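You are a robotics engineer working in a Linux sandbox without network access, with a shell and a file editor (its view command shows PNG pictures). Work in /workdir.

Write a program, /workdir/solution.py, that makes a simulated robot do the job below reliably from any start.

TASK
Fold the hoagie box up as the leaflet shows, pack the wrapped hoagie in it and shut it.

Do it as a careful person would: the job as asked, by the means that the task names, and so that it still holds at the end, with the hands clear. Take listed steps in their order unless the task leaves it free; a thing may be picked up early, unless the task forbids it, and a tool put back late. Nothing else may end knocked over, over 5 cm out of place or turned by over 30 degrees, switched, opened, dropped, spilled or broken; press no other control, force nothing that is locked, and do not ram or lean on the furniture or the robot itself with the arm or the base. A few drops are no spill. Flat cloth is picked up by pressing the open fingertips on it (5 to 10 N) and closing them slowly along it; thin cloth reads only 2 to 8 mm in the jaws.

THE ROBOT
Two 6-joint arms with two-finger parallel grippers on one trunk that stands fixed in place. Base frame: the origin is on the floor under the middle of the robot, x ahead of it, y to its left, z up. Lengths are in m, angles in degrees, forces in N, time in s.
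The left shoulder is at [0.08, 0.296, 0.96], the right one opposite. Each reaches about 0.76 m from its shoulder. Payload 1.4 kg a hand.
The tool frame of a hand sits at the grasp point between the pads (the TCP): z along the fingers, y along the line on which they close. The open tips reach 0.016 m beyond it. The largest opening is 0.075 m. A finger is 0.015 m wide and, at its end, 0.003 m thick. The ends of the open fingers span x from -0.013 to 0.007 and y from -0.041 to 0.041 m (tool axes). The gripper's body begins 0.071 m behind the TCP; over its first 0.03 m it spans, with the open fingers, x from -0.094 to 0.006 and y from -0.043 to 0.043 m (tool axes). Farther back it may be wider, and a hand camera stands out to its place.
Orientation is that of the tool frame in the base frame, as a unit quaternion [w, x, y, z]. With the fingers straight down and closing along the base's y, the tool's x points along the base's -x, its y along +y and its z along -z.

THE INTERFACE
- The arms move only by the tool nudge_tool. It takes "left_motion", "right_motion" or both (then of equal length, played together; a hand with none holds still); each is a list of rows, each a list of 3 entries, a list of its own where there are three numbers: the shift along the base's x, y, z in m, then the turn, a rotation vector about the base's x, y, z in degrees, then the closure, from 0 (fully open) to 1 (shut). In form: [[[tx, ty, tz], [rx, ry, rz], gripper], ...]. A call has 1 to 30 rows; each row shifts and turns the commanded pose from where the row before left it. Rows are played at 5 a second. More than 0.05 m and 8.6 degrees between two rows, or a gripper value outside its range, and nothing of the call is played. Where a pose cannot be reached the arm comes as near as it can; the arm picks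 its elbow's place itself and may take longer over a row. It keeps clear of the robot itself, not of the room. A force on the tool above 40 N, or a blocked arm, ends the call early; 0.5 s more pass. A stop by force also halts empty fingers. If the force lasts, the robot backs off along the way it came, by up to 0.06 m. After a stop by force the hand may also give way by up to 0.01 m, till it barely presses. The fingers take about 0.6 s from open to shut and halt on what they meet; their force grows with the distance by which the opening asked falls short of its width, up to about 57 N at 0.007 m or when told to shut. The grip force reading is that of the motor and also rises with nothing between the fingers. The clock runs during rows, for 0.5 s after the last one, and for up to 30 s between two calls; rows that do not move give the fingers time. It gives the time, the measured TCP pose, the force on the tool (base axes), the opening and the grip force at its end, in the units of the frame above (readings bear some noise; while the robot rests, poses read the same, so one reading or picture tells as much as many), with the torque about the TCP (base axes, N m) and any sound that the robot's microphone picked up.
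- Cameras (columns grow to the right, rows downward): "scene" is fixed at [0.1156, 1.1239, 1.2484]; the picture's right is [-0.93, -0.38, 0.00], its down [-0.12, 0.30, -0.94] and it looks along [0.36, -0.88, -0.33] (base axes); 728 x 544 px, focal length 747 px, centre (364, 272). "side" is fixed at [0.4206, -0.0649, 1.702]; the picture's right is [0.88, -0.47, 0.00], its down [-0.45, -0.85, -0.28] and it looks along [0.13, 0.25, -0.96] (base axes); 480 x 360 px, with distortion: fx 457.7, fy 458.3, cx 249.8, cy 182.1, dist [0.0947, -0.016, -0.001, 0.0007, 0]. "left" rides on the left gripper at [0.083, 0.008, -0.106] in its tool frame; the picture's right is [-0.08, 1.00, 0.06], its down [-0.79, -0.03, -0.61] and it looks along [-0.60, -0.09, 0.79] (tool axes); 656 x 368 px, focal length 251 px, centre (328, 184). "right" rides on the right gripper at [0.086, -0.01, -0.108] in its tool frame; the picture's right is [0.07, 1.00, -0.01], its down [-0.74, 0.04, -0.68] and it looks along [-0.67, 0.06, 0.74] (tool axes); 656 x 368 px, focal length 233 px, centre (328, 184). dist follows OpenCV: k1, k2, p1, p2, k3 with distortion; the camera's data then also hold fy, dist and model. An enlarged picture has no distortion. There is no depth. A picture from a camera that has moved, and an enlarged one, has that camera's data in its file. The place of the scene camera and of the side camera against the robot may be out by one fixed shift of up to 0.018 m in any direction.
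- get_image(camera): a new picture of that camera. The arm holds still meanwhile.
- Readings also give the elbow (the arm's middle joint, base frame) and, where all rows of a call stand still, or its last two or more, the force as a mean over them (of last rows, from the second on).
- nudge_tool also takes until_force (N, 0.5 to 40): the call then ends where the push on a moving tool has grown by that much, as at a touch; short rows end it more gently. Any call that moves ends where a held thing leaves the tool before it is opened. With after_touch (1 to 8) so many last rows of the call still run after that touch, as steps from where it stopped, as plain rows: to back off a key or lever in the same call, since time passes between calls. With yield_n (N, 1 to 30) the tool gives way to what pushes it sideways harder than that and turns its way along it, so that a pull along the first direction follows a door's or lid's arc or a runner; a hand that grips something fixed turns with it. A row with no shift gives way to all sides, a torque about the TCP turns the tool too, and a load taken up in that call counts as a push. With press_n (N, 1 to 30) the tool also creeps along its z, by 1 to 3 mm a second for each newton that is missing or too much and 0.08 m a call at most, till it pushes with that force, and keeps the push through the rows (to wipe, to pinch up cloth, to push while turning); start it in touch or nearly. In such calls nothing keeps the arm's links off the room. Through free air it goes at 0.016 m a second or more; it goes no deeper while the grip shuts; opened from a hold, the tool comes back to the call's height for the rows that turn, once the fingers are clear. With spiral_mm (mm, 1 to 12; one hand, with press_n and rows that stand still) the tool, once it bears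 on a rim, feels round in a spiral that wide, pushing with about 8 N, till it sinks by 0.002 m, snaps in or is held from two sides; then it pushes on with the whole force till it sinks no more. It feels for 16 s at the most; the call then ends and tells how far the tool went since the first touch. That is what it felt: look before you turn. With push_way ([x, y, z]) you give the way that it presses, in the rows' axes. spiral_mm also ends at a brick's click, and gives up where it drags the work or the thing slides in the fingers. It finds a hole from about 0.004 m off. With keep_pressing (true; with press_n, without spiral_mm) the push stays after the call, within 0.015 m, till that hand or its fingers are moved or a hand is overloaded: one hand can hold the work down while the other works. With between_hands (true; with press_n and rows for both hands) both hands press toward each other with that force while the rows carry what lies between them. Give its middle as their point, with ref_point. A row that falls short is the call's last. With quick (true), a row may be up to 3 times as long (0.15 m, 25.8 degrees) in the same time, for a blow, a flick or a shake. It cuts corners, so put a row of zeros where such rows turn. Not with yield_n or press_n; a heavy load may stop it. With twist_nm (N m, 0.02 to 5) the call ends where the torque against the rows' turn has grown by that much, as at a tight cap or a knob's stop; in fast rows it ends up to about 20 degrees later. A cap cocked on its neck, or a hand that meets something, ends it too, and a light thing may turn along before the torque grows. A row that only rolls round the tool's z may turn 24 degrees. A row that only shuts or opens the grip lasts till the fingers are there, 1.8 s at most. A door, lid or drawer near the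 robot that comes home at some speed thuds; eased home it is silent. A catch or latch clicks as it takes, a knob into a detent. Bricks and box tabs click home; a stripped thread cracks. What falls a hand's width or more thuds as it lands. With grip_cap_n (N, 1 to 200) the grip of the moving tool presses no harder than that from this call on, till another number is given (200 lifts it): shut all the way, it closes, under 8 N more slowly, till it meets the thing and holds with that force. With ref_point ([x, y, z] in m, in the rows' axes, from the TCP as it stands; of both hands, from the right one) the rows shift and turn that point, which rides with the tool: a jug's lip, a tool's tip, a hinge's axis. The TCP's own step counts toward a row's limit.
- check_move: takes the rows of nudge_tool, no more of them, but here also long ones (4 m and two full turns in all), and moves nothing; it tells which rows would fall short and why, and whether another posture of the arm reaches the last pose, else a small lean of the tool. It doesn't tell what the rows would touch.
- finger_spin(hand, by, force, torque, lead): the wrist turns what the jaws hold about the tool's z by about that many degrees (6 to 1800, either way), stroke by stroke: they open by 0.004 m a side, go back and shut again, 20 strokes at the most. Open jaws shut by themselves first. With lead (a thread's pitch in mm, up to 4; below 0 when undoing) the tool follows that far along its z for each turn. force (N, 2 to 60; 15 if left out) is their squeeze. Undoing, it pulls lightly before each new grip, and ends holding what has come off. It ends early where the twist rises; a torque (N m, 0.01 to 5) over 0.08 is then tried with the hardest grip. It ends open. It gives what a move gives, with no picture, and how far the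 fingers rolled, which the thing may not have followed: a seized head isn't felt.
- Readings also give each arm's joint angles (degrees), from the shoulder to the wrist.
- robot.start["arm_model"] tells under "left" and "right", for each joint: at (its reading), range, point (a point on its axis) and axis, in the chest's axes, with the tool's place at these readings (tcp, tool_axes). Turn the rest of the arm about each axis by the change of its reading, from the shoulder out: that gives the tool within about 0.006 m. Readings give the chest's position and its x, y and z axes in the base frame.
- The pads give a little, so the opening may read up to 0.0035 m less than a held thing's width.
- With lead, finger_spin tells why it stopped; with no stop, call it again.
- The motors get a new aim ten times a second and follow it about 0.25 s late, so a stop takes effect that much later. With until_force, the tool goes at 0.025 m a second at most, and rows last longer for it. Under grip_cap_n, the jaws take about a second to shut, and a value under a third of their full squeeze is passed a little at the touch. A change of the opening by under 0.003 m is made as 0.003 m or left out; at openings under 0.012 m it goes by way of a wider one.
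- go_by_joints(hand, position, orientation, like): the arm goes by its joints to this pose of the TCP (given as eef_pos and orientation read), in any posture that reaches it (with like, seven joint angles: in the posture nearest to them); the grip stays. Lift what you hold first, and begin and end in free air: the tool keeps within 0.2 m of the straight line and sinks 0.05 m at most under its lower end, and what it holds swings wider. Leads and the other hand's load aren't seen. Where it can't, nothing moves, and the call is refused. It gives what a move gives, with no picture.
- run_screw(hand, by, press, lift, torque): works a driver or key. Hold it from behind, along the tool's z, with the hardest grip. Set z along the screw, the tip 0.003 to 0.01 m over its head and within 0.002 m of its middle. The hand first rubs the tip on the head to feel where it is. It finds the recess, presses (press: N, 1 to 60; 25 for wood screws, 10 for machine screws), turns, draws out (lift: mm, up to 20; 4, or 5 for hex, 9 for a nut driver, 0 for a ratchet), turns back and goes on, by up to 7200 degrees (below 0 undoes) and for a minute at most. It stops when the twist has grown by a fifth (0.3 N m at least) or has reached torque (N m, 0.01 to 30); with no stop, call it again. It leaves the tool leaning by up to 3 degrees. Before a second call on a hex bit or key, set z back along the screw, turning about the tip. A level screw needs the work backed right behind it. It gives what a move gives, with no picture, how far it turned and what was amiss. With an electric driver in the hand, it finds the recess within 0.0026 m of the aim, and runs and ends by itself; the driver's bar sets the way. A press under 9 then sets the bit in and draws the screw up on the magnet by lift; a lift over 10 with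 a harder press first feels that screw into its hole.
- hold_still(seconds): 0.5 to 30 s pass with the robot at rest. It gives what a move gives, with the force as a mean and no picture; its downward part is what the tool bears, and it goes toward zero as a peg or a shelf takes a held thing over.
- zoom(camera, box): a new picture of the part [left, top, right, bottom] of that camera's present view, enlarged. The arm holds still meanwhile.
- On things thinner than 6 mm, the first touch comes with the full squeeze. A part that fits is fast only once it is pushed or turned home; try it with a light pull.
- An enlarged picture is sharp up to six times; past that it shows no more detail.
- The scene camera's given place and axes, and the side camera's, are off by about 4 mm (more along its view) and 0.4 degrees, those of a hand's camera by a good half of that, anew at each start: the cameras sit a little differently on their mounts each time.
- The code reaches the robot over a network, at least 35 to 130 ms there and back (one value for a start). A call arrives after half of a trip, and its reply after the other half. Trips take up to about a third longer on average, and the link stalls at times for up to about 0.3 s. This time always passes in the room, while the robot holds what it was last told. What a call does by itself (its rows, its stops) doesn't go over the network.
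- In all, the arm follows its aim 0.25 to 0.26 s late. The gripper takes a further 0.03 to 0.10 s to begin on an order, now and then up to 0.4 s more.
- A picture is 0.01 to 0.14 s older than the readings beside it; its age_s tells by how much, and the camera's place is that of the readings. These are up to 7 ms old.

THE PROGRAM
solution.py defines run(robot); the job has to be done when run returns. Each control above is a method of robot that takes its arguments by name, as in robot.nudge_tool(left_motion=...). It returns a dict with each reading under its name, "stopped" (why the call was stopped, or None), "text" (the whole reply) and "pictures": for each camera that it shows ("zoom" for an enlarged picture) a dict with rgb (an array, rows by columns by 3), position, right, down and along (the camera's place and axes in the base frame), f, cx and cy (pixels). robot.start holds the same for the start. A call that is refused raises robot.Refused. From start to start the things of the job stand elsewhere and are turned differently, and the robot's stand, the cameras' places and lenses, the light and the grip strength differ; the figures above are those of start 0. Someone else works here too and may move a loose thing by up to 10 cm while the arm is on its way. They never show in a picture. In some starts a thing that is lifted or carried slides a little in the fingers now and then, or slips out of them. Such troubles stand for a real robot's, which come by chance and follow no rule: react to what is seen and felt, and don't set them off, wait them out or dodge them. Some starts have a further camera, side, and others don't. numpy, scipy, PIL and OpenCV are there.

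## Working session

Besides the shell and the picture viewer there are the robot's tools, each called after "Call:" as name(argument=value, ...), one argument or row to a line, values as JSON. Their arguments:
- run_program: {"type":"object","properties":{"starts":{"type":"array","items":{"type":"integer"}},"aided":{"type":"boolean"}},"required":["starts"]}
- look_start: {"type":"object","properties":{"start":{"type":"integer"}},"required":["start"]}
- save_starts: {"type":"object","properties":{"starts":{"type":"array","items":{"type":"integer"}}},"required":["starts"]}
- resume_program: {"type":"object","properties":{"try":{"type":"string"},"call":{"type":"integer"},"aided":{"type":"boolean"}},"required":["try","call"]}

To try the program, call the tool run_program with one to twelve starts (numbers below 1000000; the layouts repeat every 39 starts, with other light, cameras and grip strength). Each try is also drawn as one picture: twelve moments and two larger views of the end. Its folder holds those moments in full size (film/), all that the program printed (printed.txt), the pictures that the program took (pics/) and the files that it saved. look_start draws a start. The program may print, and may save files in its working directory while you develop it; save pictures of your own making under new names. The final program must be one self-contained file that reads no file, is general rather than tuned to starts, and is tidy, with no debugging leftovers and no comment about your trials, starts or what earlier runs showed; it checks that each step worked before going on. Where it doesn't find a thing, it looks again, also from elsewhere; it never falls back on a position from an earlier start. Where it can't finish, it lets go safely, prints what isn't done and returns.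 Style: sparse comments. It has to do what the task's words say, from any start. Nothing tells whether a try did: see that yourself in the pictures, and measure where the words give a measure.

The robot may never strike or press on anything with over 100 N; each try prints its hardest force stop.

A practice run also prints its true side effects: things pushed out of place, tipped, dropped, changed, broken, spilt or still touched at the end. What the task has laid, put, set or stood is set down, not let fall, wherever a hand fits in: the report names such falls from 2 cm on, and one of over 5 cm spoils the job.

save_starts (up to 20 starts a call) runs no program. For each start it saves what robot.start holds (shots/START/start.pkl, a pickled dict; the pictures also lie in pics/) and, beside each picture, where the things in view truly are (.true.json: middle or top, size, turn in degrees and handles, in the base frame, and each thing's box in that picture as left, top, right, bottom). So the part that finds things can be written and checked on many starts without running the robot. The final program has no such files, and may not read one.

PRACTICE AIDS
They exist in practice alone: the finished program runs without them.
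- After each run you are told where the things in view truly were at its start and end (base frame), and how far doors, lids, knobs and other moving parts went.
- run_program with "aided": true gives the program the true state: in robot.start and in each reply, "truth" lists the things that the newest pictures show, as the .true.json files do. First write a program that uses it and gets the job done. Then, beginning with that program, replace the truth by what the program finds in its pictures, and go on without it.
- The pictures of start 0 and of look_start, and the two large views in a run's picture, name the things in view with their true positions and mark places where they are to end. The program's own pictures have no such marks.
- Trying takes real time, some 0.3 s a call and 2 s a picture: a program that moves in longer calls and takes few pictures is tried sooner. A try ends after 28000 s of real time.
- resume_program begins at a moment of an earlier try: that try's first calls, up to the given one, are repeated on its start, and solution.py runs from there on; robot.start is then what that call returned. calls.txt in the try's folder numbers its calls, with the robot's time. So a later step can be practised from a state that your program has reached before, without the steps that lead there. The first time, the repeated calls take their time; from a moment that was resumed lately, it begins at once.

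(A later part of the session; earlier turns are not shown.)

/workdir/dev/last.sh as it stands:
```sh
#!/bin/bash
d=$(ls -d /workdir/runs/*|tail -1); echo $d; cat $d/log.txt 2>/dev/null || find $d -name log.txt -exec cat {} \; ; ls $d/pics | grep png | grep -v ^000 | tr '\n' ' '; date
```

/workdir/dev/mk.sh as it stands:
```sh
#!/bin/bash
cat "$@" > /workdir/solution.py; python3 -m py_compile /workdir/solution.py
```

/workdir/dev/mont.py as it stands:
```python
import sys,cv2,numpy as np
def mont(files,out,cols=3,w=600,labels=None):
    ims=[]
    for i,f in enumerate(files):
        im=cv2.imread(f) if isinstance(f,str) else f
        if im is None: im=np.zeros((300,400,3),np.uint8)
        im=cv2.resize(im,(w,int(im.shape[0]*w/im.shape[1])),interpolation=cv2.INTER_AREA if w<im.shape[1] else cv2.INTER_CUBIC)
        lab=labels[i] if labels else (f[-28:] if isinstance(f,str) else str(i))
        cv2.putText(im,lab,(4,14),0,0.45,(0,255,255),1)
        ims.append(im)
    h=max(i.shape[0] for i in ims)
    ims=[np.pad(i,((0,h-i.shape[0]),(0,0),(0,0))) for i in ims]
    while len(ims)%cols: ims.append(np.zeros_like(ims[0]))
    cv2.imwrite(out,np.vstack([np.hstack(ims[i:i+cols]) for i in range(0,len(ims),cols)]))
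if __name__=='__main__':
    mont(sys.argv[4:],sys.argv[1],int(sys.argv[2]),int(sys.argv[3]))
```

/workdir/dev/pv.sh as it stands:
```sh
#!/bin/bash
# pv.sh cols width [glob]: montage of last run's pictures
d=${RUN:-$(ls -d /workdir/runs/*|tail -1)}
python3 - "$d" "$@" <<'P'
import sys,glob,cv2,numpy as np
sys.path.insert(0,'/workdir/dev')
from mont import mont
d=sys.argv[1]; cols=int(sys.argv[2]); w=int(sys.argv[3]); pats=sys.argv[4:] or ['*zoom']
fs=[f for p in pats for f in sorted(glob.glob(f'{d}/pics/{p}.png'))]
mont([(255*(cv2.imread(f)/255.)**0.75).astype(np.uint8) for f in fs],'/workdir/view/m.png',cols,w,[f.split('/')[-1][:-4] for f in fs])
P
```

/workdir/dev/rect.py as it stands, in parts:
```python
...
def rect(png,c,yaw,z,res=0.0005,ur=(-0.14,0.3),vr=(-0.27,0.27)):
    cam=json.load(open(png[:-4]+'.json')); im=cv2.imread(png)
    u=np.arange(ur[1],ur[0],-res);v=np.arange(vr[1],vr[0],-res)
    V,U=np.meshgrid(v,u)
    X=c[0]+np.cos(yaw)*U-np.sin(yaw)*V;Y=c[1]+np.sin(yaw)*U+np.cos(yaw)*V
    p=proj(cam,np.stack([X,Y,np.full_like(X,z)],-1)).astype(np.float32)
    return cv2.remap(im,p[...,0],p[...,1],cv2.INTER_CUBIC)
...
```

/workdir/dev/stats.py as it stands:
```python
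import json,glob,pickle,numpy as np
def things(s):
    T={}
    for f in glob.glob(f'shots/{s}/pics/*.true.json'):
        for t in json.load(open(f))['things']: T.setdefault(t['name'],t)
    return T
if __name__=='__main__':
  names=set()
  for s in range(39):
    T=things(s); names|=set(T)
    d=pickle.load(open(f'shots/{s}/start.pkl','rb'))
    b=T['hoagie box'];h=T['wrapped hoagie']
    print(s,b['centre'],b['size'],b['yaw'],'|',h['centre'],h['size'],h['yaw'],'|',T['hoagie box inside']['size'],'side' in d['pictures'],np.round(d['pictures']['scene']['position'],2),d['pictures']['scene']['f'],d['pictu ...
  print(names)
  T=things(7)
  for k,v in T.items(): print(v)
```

```bash
cd /workdir
cat > dev/layout.py <<'E'
import sys; sys.path.insert(0,'dev')
from rect import *; from stats import things; from mont import mont
cam=json.load(open('shots/0/pics/000_scene.json'))
def ray(cam,p): return np.array(cam['along'])+(p[0]-cam['cx'])/cam['f']*np.array(cam['right'])+(p[1]-cam['cy'])/cam['f']*np.array(cam['down'])
for p in [(583,443),(637,228)]:
    d=ray(cam,p); t=(0.893-cam['position'][2])/d[2]; print(np.array(cam['position'])+t*d)
ims=[];S=[0,3,4,5,8,9,11,12,15,17,21,23,26,29,35,38]
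for s in S:
    z=things(s)['hoagie box']['centre'][2]
    a=rect(f'shots/{s}/pics/000_side.png',[0,0],0,z,0.003,(0.1,1.05),(-0.65,0.7))
    b=rect(f'shots/{s}/pics/000_scene.png',[0,0],0,z,0.003,(0.1,1.05),(-0.65,0.7))
    m=a.sum(2)==0; a[m]=b[m]
    a=(255*(a/255.)**0.7).astype(np.uint8)
    for x in (0.2,0.4,0.6,0.8): r=int((1.05-x)/0.003); a[r,::4]=(0,255,0)
    for y in (-0.4,-0.2,0,0.2,0.4): c=int((0.7-y)/0.003); a[::4,c]=(0,255,0) if y else (0,0,255)
    ims.append(a)
mont(ims,'view/m.png',4,450,[str(s) for s in S])
E
python3 dev/layout.py
```

```text
[0.15247885 0.52567867 0.893     ]
[ 0.14838773 -0.22084906  0.893     ]
```

View /workdir/view/m.png

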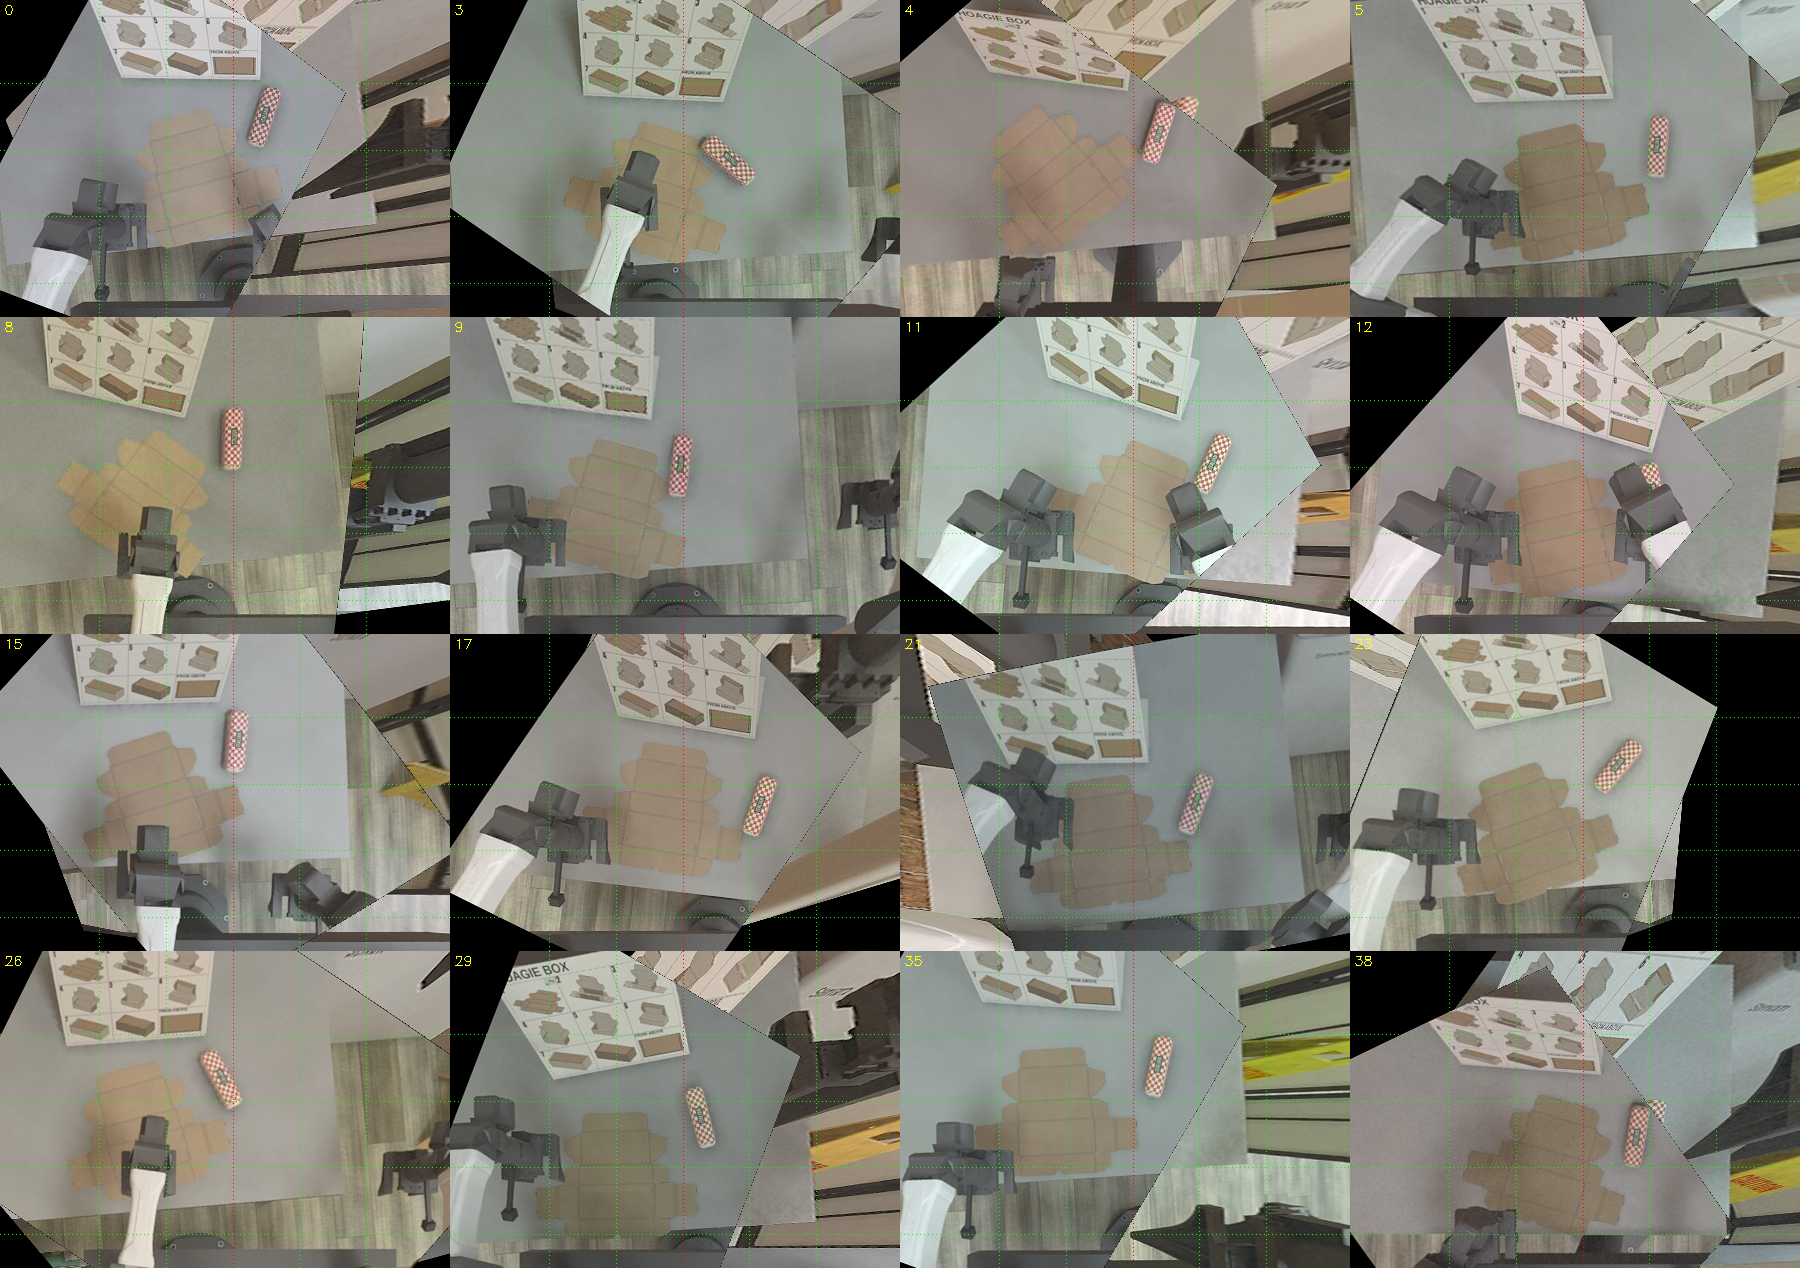

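```bash
cd /workdir; ls; cat dev/lib0.py; cat dev/mk.sh dev/last.sh dev/pv.sh
```

```text
__pycache__
dev
pics
runs
shots
solution.py
start0
view
import numpy as np, json, pickle
from scipy.spatial.transform import Rotation as Rot
LOG=open('log.txt','w')
def log(*a):
    print(*a,file=LOG,flush=True)
np.set_printoptions(precision=1,suppress=True,linewidth=200)
def rv(v): return Rot.from_rotvec(np.radians(v)).as_matrix()
def Rz(a): return rv([0,0,a])
def Rx(a): return rv([a,0,0])
def Ry(a): return rv([0,a,0])
def q2R(q): return Rot.from_quat([q[1],q[2],q[3],q[0]]).as_matrix()
def logR(R): return np.degrees(Rot.from_matrix(R).as_rotvec())
DOWN=np.diag([-1.,1,-1])
def proj(cam,P):
    P=np.asarray(P,float)-np.array(cam['position'])
    return np.stack([cam['cx']+cam['f']*(P@cam['right'])/(P@cam['along']),cam['cy']+cam['f']*(P@cam['down'])/(P@cam['along'])],-1)
SH={'front wall':'F','back wall':'B','lid':'Lid','tuck flap':'T','left front ear':'lfe','right front ear':'rfe','left back ear':'lbe','right back ear':'rbe','left outer wall':'lo','right outer wall':'ro','left wall top':'lt','right wall top':'rt','left inner wall':'li','right inner wall':'ri','left lid wing':'lw','right lid wing':'rw'}
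class Bot:
    """poses are fingertip poses in mm in the box frame (z=0 table)"""
    def __init__(s,robot):
        s.robot=robot; s.r=robot.start; s.cmd={}; s.g={}
        s.scene=robot.start['pictures'].get('scene') if robot.start.get('pictures') else None
        for h in ('left','right'):
            s.cmd[h]=(np.array(s.r[h+'_eef_pos']),q2R(s.r[h+'_orientation'])); s.g[h]=float(np.clip(1-s.r[h+'_opening']/0.075,0,1))
        s.off={'left':np.zeros(3),'right':np.zeros(3)}
        s.frame()
    def truth(s): return {t['name'].replace('hoagie box ',''):t for t in s.r.get('truth',[])}
    def frame(s):
        T=s.truth()
        if 'hoagie box' not in T:
            s.r={**s.r,**s.robot.get_image(camera='scene')}; T=s.truth()
        b=T['hoagie box']; s.o=np.array(b['centre'])-[0,0,0.0015]; y=b['yaw']+90
        s.F=Rz((y+90)%180-90)
    def W(s,h,p,R):
        R=s.F@R; return s.o+s.F@(np.array(p,float)+s.off[h])/1000-R[:,2]*0.016,R
    def B(s,h,p,R): return s.F.T@(p+R[:,2]*0.016-s.o)*1000-s.off[h],s.F.T@R
    def at(s,h): return s.B(h,np.array(s.r[h+'_eef_pos']),q2R(s.r[h+'_orientation']))
    def aim(s,h): return s.B(h,*s.cmd[h])
    def sync(s,h): s.cmd[h]=(np.array(s.r[h+'_eef_pos']),q2R(s.r[h+'_orientation']))
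    def go(s,left=None,right=None,step=25,turn=8,**kw):
        ways={h:w if isinstance(w,list) else [w] for h,w in (('left',left),('right',right)) if w is not None}
        n=max(len(w) for w in ways.values()); rows={h:[] for h in ways}
        for i in range(n):
            seg={}; k=1
            for h,w in ways.items():
                p,R,*g=w[min(i,len(w)-1)]
                p0,R0=s.cmd[h]
                if p is None: p=s.aim(h)[0]
                if R is None: R=s.aim(h)[1]
                p,R=s.W(h,p,R); g=g[0] if g else s.g[h]
                a=logR(R@R0.T); t0=p0+R0[:,2]*.016; t1=p+R[:,2]*.016
                k=max(k,int(np.ceil(np.linalg.norm(t1-t0)*1000/step)),int(np.ceil(np.linalg.norm(a)/turn)))
                seg[h]=(t0,t1,R0,a,g); s.cmd[h]=(p,R); s.g[h]=g
            for h,(t0,t1,R0,a,g) in seg.items():
                P=[t0+(t1-t0)*j/k-(rv(a*j/k)@R0)[:,2]*.016 for j in range(k+1)]
                rows[h]+=[[(P[j+1]-P[j]).tolist(),(a/k).tolist(),float(g)] for j in range(k)]
        N=len(next(iter(rows.values())))
        for i in range(0,N,30):
            s.r=s.robot.nudge_tool(**{h+'_motion':r[i:i+30] for h,r in rows.items()},**kw)
            for k in s.r:
                if 'out of reach' in k: log('   SHORT',k[:5],s.r[k][:150]); s.sync(k.split()[0])
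            if s.r['stopped']:
                log('   STOP',s.r['stopped'])
                for h in rows: s.sync(h)
                break
        return s.r
    def rel(s,h,d,**kw):
        p,R=s.aim(h); return s.go(**{h:(p+np.array(d,float),R)},**kw)
    def wait(s,t=0.5): s.r=s.robot.hold_still(seconds=t)
    def st(s,tag,hands=('left','right')):
        T=s.truth(); o=f"{tag} t{s.r['t']:.0f}"
        for h in hands: o+=f" {h[0].upper()}{s.at(h)[0]} d{s.aim(h)[0]-s.at(h)[0]} f{s.F.T@s.r[h+'_contact_force']}"
        o+=' | '+' '.join(f"{v}={T[k]['now']:.1f}" for k,v in SH.items() if k in T and abs(T[k]['now'])>=0.25)
        if 'hoagie box' in T:
            b=T['hoagie box']; o+=f" | box{s.F.T@(np.array(b['centre'])-s.o)*1000} y{b['yaw']:.0f} t{b['tilt']}"
        for k in s.r:
            if 'sound' in k or 'heard' in k: o+=f' {k}:{s.r[k]}'
        log(o)
    def zoom(s,p,w=90,cam='scene'):
        if s.scene is None: s.scene=s.robot.get_image(camera='scene')['pictures']['scene']
        c=proj(s.scene,s.o+s.F@np.array(p,float)/1000)
        c=np.clip(c,[w*4/3,w],[728-w*4/3,544-w])
        s.robot.zoom(camera=cam,box=[int(c[0]-w*4/3),int(c[1]-w),int(c[0]+w*4/3),int(c[1]+w)])
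    def pic(s,cam='scene'):
        s.r={**s.r,**s.robot.get_image(camera=cam)}; return s.r['pictures'][cam]
#!/bin/bash
cat "$@" > /workdir/solution.py; python3 -m py_compile /workdir/solution.py
#!/bin/bash
d=$(ls -d /workdir/runs/*|tail -1); echo $d; cat $d/log.txt 2>/dev/null || find $d -name log.txt -exec cat {} \; ; ls $d/pics | grep png | grep -v ^000 | tr '\n' ' '; date
#!/bin/bash
# pv.sh cols width [glob]: montage of last run's pictures
d=${RUN:-$(ls -d /workdir/runs/*|tail -1)}
python3 - "$d" "$@" <<'P'
import sys,glob,cv2,numpy as np
sys.path.insert(0,'/workdir/dev')
from mont import mont
d=sys.argv[1]; cols=int(sys.argv[2]); w=int(sys.argv[3]); pats=sys.argv[4:] or ['*zoom']
fs=[f for p in pats for f in sorted(glob.glob(f'{d}/pics/{p}.png'))]
mont([(255*(cv2.imread(f)/255.)**0.75).astype(np.uint8) for f in fs],'/workdir/view/m.png',cols,w,[f.split('/')[-1][:-4] for f in fs])
P
```

View /workdir/start0/pics/000_scene.png

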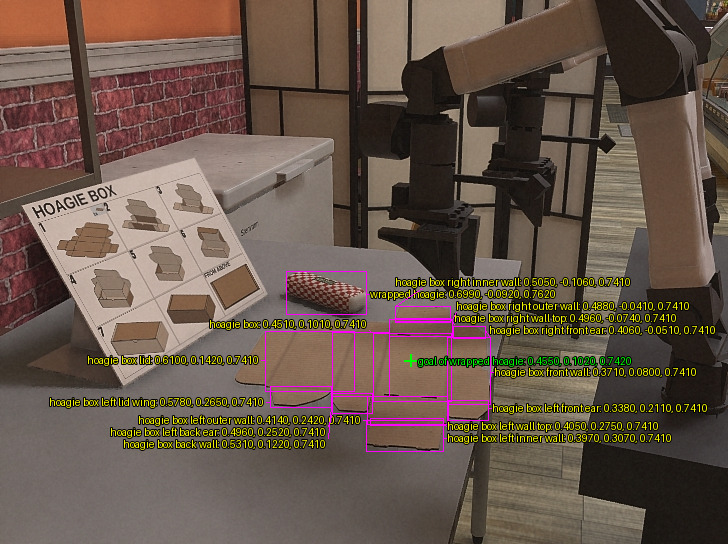

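```bash
cd /workdir; cat dev/e4.py; echo ------; cat dev/e3.py; echo -----; python3 - <<'P'
import json,pickle
t=json.load(open('shots/12/pics/000_scene.true.json'))
for x in (t if isinstance(t,list) else t['things'])[:7]: print(x)
s=pickle.load(open('shots/12/start.pkl','rb'))
print(s['arm_model'])
P
ls runs; ls view dev
```

```text
def run(robot):
    b=Bot(robot); b.st('start')
    M=lambda v,z,lean:([36,v,z-4],Rz(-13)@Rx(-lean)@DOWN,1)
    A=lambda th,r,lean,d=5:M(116+r*np.cos(np.radians(th))+d*np.sin(np.radians(th)),1.5+r*np.sin(np.radians(th))-d*np.cos(np.radians(th)),lean)
    b.go(left=[M(275,60,50),M(265,5,50)])
    b.go(left=M(234,5,50),step=8);b.st('under',['left'])
    b.go(left=[A(t,112,50) for t in (15,25,35,45)]); b.st('45',['left'])
    b.go(left=[A(t,105,35) for t in (55,65,75)]); b.st('75',['left'])
    b.go(left=[A(65,80,50),A(60,50,55)],step=10); b.st('75 low',['left'])
    b.zoom([0,120,40],90)
    for th in (75,90,105,120,135,150):
        lean=max(120-th,0)
        b.go(left=[A(t,52,min(55,max(120-t,0))) for t in np.arange(50,th,10)]+[A(th,52,lean)]); b.st('push %d'%th,['left'])
        b.go(left=[A(t,52,min(55,max(120-t,0))) for t in np.arange(th-10,49,-10)]+[M(200,30,55),M(240,30,55)]); b.st('    back',[])
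        b.go(left=[M(225,20,55),M(170,22,55)])
    b.wait(10); b.st('wait',[])
    b.zoom([0,120,40],90)
------
def run(robot):
    b=Bot(robot); b.st('start')
    RL=Rz(-90)@DOWN
    b.go(left=([-150,100,120],RL,1),right=([10,-85,100],DOWN,1))
    b.go(right=([10,-85,10],DOWN,1))
    b.go(right=([10,-85,-25],DOWN,1),step=8); b.st('press',['right'])
    b.go(right=([-40,-85,-25],DOWN,1),step=8); b.st('drag',['right'])
    b.pic('side'); p,R=b.aim('right'); w=b.W('right',p,R); b.frame(); b.st('frame')
    b.go(left=[([-135,90,60],RL,1),([-135,90,-12],RL,1)]); b.st('down',['left'])
    b.pic('left')
    b.go(left=([-110,90,-12],RL,1),step=6); b.st('in',['left'])
-----
{'name': 'hoagie box', 'centre': [0.344, 0.046, 0.736], 'size': [0.231, 0.105, 0.003], 'yaw': -77.0, 'tilt': 0, 'foot_top_z': [0.735, 0.738], 'box': [363, 308, 483, 410]}
{'name': 'wrapped hoagie', 'centre': [0.515, -0.209, 0.757], 'size': [0.18, 0.055, 0.045], 'yaw': 11.0, 'tilt': 0, 'foot_top_z': [0.735, 0.78], 'box': [260, 241, 366, 277]}
{'name': 'hoagie box inside', 'top': [0.348, 0.047, 0.738], 'size': [0.187, 0.078], 'yaw': -77.0}
{'name': 'hoagie box left outer wall', 'centre': [0.311, 0.189, 0.736], 'moves': 'turns', 'axis': [0.97, 0.22, 0.0], 'pivot': [0.318, 0.159, 0.736], 'now': -0.0, 'shut_open': [90.0, 0.0], 'box': [397, 400, 503, 446]}
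{'name': 'hoagie box left front ear', 'centre': [0.234, 0.16, 0.736], 'handles': [[0.234, 0.178, 0.736]], 'moves': 'turns', 'axis': [0.97, 0.22, 0.0], 'pivot': [0.237, 0.137, 0.736], 'now': -0.0, 'shut_open': [90.0, 0.0], 'box': [484, 393, 535, 424]}
{'name': 'hoagie box left wall top', 'centre': [0.304, 0.222, 0.736], 'moves': 'turns', 'axis': [0.97, 0.22, 0.0], 'pivot': [0.304, 0.219, 0.736], 'now': 0.0, 'shut_open': [90.0, 0.0], 'box': [412, 433, 501, 449]}
{'name': 'hoagie box right front ear', 'centre': [0.294, -0.104, 0.736], 'handles': [[0.302, -0.12, 0.736]], 'moves': 'turns', 'axis': [-0.97, -0.22, 0.0], 'pivot': [0.287, -0.082, 0.736], 'now': -0.0, 'shut_open': [90.0, 0.0], 'box': [426, 293, 468, 309]}
{'left': {'at': [28.23, 11.26, 0.0, 86.31, 82.53, 90.23, 28.16], 'range': [[-148.0, 173.0], [-88.0, 118.0], [0.0, 0.0], [2.0, 175.0], [-88.0, 88.0], [2.0, 178.0], [-118.0, 118.0]], 'point': [[0.06, 0.3, -0.0409], [0.0776, 0.2905, 0.0], [0.0776, 0.2905, 0.0], [0.123, 0.2661, 0.2589], [0.344, 0.1475, 0.2861], [0.3787, 0.1289, 0.2121], [0.3439, 0.1477, 0.1768]], 'axis': [[0.0, 0.0, -1.0], [0.4731, 0.881, 0.0], [0.0, 0.0, 0.0], [0.4731, 0.881, 0.0], [0.4731, 0.881, 0.0], [0.881, -0.4731, -0.0017], [-0.0004, -0.0044, 1.0]], 'slides': [False, False, False, False, False, False, False], 'tcp': [0.2999, 0.1484, 0.0458], 'tool_axes': [[-1.0, 0.0013, -0.0004], [0.0013, 1.0, 0.0044], [0.0004, 0.0044, -1.0]]}, 'right': {'at': [26.28, 8.3, 0.0, 87.3, 84.26, 89.69, 26.33], 'range': [[-148.0, 173.0], [-88.0, 118.0], [0.0, 0.0], [2.0, 175.0], [-88.0, 88.0], [2.0, 178.0], [-118.0, 118.0]], 'point': [[0.06, -0.3, -0.0409], [0.0779, -0.2911, 0.0], [0.0779, -0.2911, 0.0], [0.1121, -0.2742, 0.2612], [0.336, -0.1637, 0.297], [0.3716, -0.1462, 0.2231], [0.3362, -0.1634, 0.1877]], 'axis':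 [[0.0, 0.0, 1.0], [-0.4427, 0.8967, 0.0], [0.0, 0.0, 0.0], [-0.4427, 0.8967, 0.0], [-0.4427, 0.8967, 0.0], [-0.8967, -0.4427, -0.0023], [-0.0003, 0.0059, -1.0]], 'slides': [False, False, False, False, False, False, False], 'tcp': [0.2921, -0.1626, 0.0567], 'tool_axes': [[-1.0, 0.0009, 0.0003], [0.0009, 1.0, 0.0059], [-0.0003, 0.0059, -1.0]]}}
003_start9
004_start7
005_start12
006_start12
007_start12
008_start12
009_start12
010_start12
011_start12
012_start12
013_start12
014_start12
015_start12
016_start12
017_start12
dev:
e1.py
e2.py
e3.py
e4.py
geo.py
last.sh
layout.py
lib0.py
mk.sh
mont.py
pv.sh
rect.py
stats.py

view:
m.png
r.png
```

View /workdir/start0/pics/000_left.png

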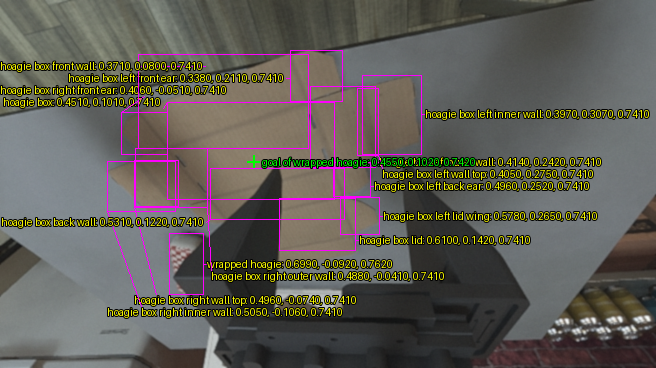

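```bash
cd /workdir; python3 - <<'P'
import json,pickle,numpy as np
t=json.load(open('shots/12/pics/000_side.true.json'))
t=t if isinstance(t,list) else t['things']
b=t[0]; o=np.array(b['centre']); y=np.radians(b['yaw']+90); F=np.array([[np.cos(y),-np.sin(y),0],[np.sin(y),np.cos(y),0],[0,0,1]])
for x in t:
    print(x['name'], 'c',np.round(F.T@(np.array(x.get('centre',x.get('top')))-o)*1000), 'h',[np.round(F.T@(np.array(h)-o)*1000) for h in x.get('handles',[])], x.get('shut_open'))
P
cat runs/017_start12/printed.txt | head -30; ls runs/017_start12; head -c 1500 runs/017_start12/calls.txt
```

```text
hoagie box c [0. 0. 0.] h [] None
wrapped hoagie c [ 109. -287.   21.] h [] None
hoagie box inside c [4. 0. 2.] h [] None
hoagie box left outer wall c [  0. 147.   0.] h [] [90.0, 0.0]
hoagie box left front ear c [-82. 136.   0.] h [array([-77., 153.,   0.])] [90.0, 0.0]
hoagie box left wall top c [  1. 180.   0.] h [] [90.0, 0.0]
hoagie box right front ear c [ -82. -135.    0.] h [array([ -78., -152.,    0.])] [90.0, 0.0]
hoagie box left inner wall c [  0. 214.   0.] h [array([  0., 236.,   0.])] [90.0, 0.0]
hoagie box left back ear c [ 82. 136.   0.] h [array([ 78., 153.,   0.])] [90.0, 0.0]
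hoagie box right inner wall c [  -1. -213.    0.] h [array([  -1., -235.,    0.])] [90.0, 0.0]
hoagie box right wall top c [  -0. -180.    0.] h [] [90.0, 0.0]
hoagie box front wall c [-83.   1.   0.] h [] [90.0, 0.0]
hoagie box right outer wall c [  -1. -146.    0.] h [] [90.0, 0.0]
hoagie box back wall c [83.  0.  0.] h [] [90.0, 0.0]
hoagie box left lid wing c [165. 127.   0.] h [array([175., 148.,   0.])] [90.0, 0.0]
hoagie box right back ear c [  82. -135.    0.] h [array([  78., -152.,    0.])] [90.0, 0.0]
calls.txt
film
film.png
log.txt
pics
printed.txt
solution.py
1 2.4 s nudge_tool
2 3.8 s nudge_tool
3 5.6 s nudge_tool
4 7.0 s nudge_tool
5 8.4 s nudge_tool
6 10.4 s nudge_tool
7 12.0 s nudge_tool
8 13.0 s nudge_tool
9 14.0 s nudge_tool
10 15.4 s nudge_tool
11 17.4 s nudge_tool
12 18.9 s nudge_tool
13 19.9 s nudge_tool
14 21.1 s nudge_tool
15 22.5 s nudge_tool
16 24.5 s nudge_tool
17 26.2 s nudge_tool
18 27.2 s nudge_tool
19 29.4 s nudge_tool
20 30.8 s nudge_tool
21 32.2 s nudge_tool
22 33.6 s nudge_tool
23 35.8 s nudge_tool
24 35.9 s get_image
25 36.0 s zoom
26 37.4 s nudge_tool
27 39.6 s nudge_tool
28 41.1 s nudge_tool
29 43.1 s nudge_tool
30 45.7 s nudge_tool
31 47.1 s nudge_tool
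32 49.6 s nudge_tool
33 53.0 s nudge_tool
34 54.5 s nudge_tool
35 57.6 s nudge_tool
36 61.4 s nudge_tool
37 62.8 s nudge_tool
38 66.4 s nudge_tool
39 70.6 s nudge_tool
40 72.0 s nudge_tool
41 75.8 s nudge_tool
42 80.2 s nudge_tool
43 81.6 s nudge_tool
44 92.2 s hold_still
45 92.3 s zoom
```

```bash
cd /workdir; python3 - <<'P'
import json,pickle,numpy as np,glob
seen={}
for f in sorted(glob.glob('shots/1?/pics/*.true.json')):
    t=json.load(open(f)); t=t if isinstance(t,list) else t['things']
    b=[x for x in t if x['name']=='hoagie box']
    if not b: continue
    b=b[0]; o=np.array(b['centre']); y=np.radians((b['yaw']+180)%180-90); F=np.array([[np.cos(y),-np.sin(y),0],[np.sin(y),np.cos(y),0],[0,0,1]])
    for x in t:
        if x['name'] in seen: continue
        seen[x['name']]=1
        print(x['name'], 'c',np.round(F.T@(np.array(x.get('centre',x.get('top')))-o)*1000), 'h',[np.round(F.T@(np.array(h)-o)*1000) for h in x.get('handles',[])], x.get('shut_open'),[k for k in x if k not in ('name','centre','handles','moves','axis','pivot','now','shut_open','box')])
P
ls runs/003_start9/pics runs/004_start7/pics
```

```text
hoagie box c [0. 0. 0.] h [] None ['size', 'yaw', 'tilt', 'foot_top_z']
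wrapped hoagie c [ 185. -226.   21.] h [] None ['size', 'yaw', 'tilt', 'foot_top_z']
hoagie box inside c [4. 0. 1.] h [] None ['top', 'size', 'yaw']
hoagie box right front ear c [ -81. -136.    0.] h [array([ -77., -153.,    0.])] [90.0, 0.0] []
hoagie box right inner wall c [   0. -213.    0.] h [array([   1., -236.,    0.])] [90.0, 0.0] []
hoagie box right wall top c [   0. -180.    0.] h [] [90.0, 0.0] []
hoagie box right outer wall c [   1. -146.    0.] h [] [90.0, 0.0] []
hoagie box left front ear c [-82. 135.   0.] h [array([-77., 152.,   0.])] [90.0, 0.0] []
hoagie box front wall c [-82.   0.   0.] h [] [90.0, 0.0] []
hoagie box left outer wall c [ -0. 147.   0.] h [] [90.0, 0.0] []
hoagie box right back ear c [  82. -135.    0.] h [array([  78., -152.,    0.])] [90.0, 0.0] []
hoagie box left wall top c [ -0. 180.   0.] h [] [90.0, 0.0] []
hoagie box left inner wall c [ -0. 214.   0.] h [array([ -0., 236.,   0.])] [90.0, 0.0] []
hoagie box left back ear c [ 81. 136.   0.] h [array([ 78., 153.,   0.])] [90.0, 0.0] []
hoagie box back wall c [83. -0.  0.] h [] [90.0, 0.0] []
hoagie box right lid wing c [ 166. -126.    0.] h [array([ 175., -148.,    0.])] [90.0, 0.0] []
hoagie box left lid wing c [165. 127.   0.] h [array([175., 148.,   0.])] [90.0, 0.0] []
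hoagie box lid c [165.   1.   0.] h [] [90.0, 0.0] []
runs/003_start9/pics:
000_left.json
000_left.png
000_right.json
000_right.png
000_scene.json
000_scene.png
000_side.json
000_side.png
001_zoom.json
001_zoom.png
002_zoom.json
002_zoom.png
003_zoom.json
003_zoom.png
004_zoom.json
004_zoom.png
005_zoom.json
005_zoom.png
006_zoom.json
006_zoom.png
007_zoom.json
007_zoom.png
008_zoom.json
008_zoom.png
009_zoom.json
009_zoom.png
010_zoom.json
010_zoom.png

runs/004_start7/pics:
000_left.json
000_left.png
000_right.json
000_right.png
000_scene.json
000_scene.png
000_side.json
000_side.png
002_zoom.json
002_zoom.png
033_zoom.json
033_zoom.png
035_zoom.json
035_zoom.png
036_left.json
036_left.png
039_zoom.json
039_zoom.png
041_zoom.json
041_zoom.png
043_zoom.json
043_zoom.png
```

```bash
cd /workdir; RUN=runs/003_start9 dev/pv.sh 4 400; python3 -c "
import cv2;print(cv2.imread('view/m.png').shape)"
```

```text
(894, 1600, 3)
```

View /workdir/view/m.png

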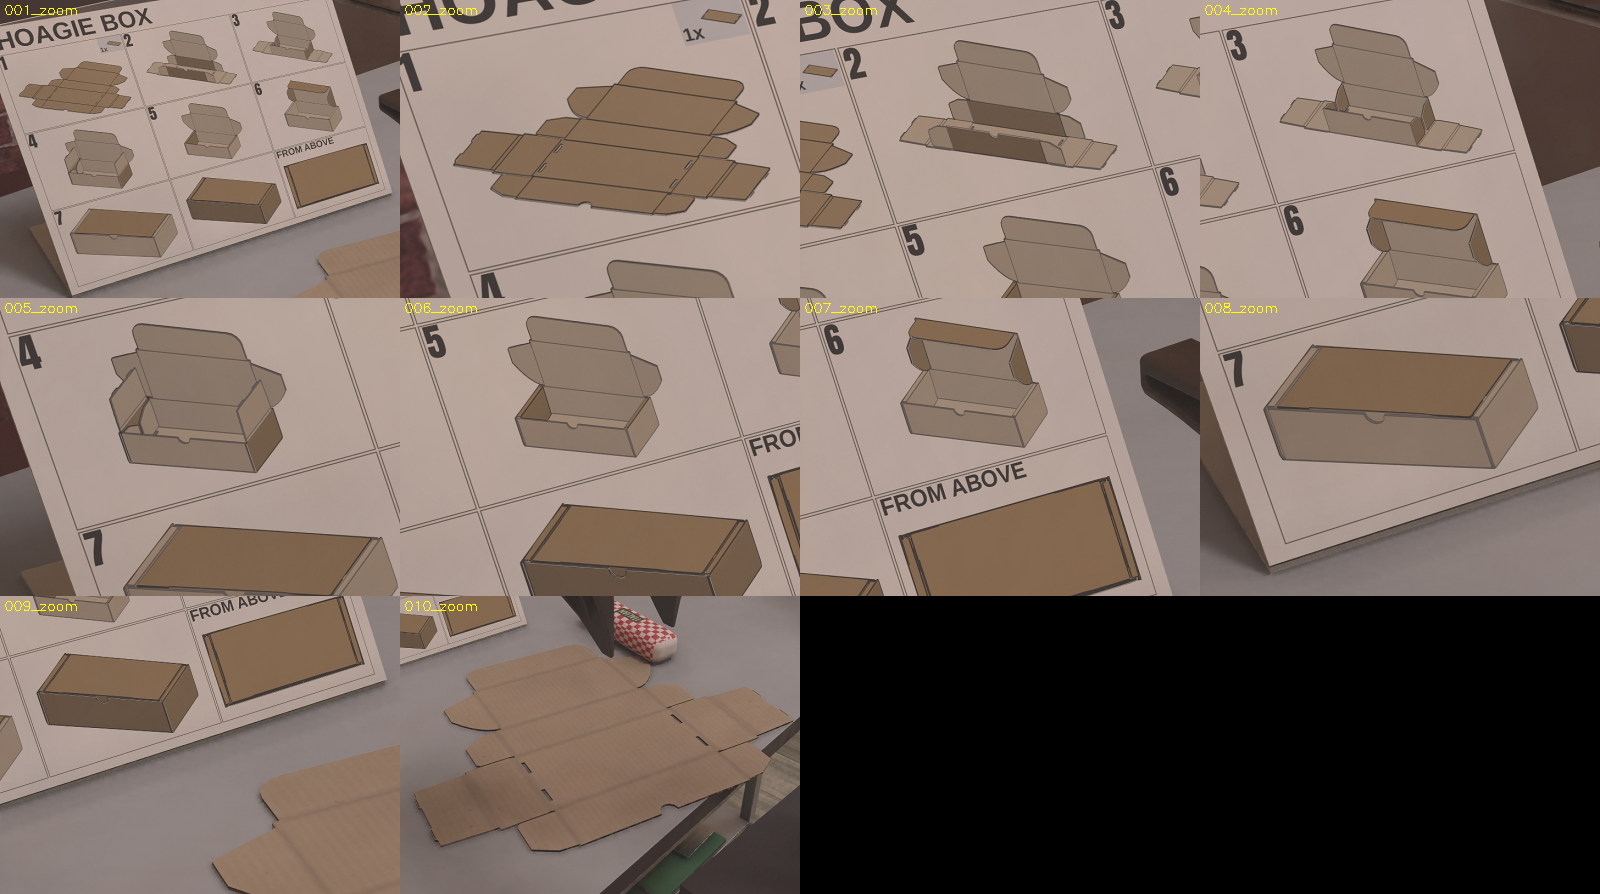

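```bash
cd /workdir; for d in runs/*; do echo -n "$d: "; ls $d/pics | grep png | grep -v ^000 | tr '\n' ' '; echo; done; cat dev/geo.py | head -60
```

```text
runs/003_start9: 001_zoom.png 002_zoom.png 003_zoom.png 004_zoom.png 005_zoom.png 006_zoom.png 007_zoom.png 008_zoom.png 009_zoom.png 010_zoom.png 
runs/004_start7: 002_zoom.png 033_zoom.png 035_zoom.png 036_left.png 039_zoom.png 041_zoom.png 043_zoom.png 
runs/005_start12: 003_zoom.png 015_zoom.png 026_zoom.png 034_zoom.png 
runs/006_start12: 010_zoom.png 018_zoom.png 026_zoom.png 
runs/007_start12: 006_left.png 
runs/008_start12: 006_left.png 009_zoom.png 012_zoom.png 014_zoom.png 016_zoom.png 018_zoom.png 020_zoom.png 022_zoom.png 025_zoom.png 
runs/009_start12: 008_left.png 015_left.png 037_zoom.png 
runs/010_start12: 009_left.png 
runs/011_start12: 006_side.png 008_left.png 
runs/012_start12: 041_left.png 
runs/013_start12: 049_zoom.png 
runs/014_start12: 031_scene.png 032_zoom.png 049_zoom.png 
runs/015_start12: 025_scene.png 
runs/016_start12: 028_scene.png 
runs/017_start12: 031_scene.png 032_zoom.png 060_zoom.png 
import sys; sys.path.insert(0,'dev')
from stats import things
import numpy as np, collections
acc=collections.defaultdict(list)
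poses={}
for s in range(39):
    T=things(s); b=T['hoagie box']
    c=np.array(b['centre'])
    # refine yaw from left/right inner wall
    yaw=np.radians(b['yaw']+90)
    if 'hoagie box left inner wall' in T and 'hoagie box right inner wall' in T:
        d=np.array(T['hoagie box left inner wall']['centre'])-T['hoagie box right inner wall']['centre']
        yaw=np.arctan2(-d[0],d[1])
    R=np.array([[np.cos(yaw),-np.sin(yaw),0],[np.sin(yaw),np.cos(yaw),0],[0,0,1]])
    poses[s]=(c,yaw)
    for k,t in T.items():
        for f in ('centre','pivot','top'):
            if f in t and 'wrapped' not in k: acc[k,f].append(R.T@(np.array(t[f])-c))
        if 'handles' in t: acc[k,'handle'].append(R.T@(np.array(t['handles'][0])-c))
        if 'wrapped' in k: print(s,np.round(R.T@(np.array(t['centre'])-c),3),round(t['yaw']-np.degrees(yaw)), 'box yaw',round(np.degrees(yaw),1))
for k in sorted(acc): print(k,len(acc[k]),np.round(np.mean(acc[k],0)*1000,1),np.round(np.std(acc[k],0)*1000,1))
print([ (k,t) for k,t in things(2).items() if 'tuck' in k or 'right lid' in k])
```

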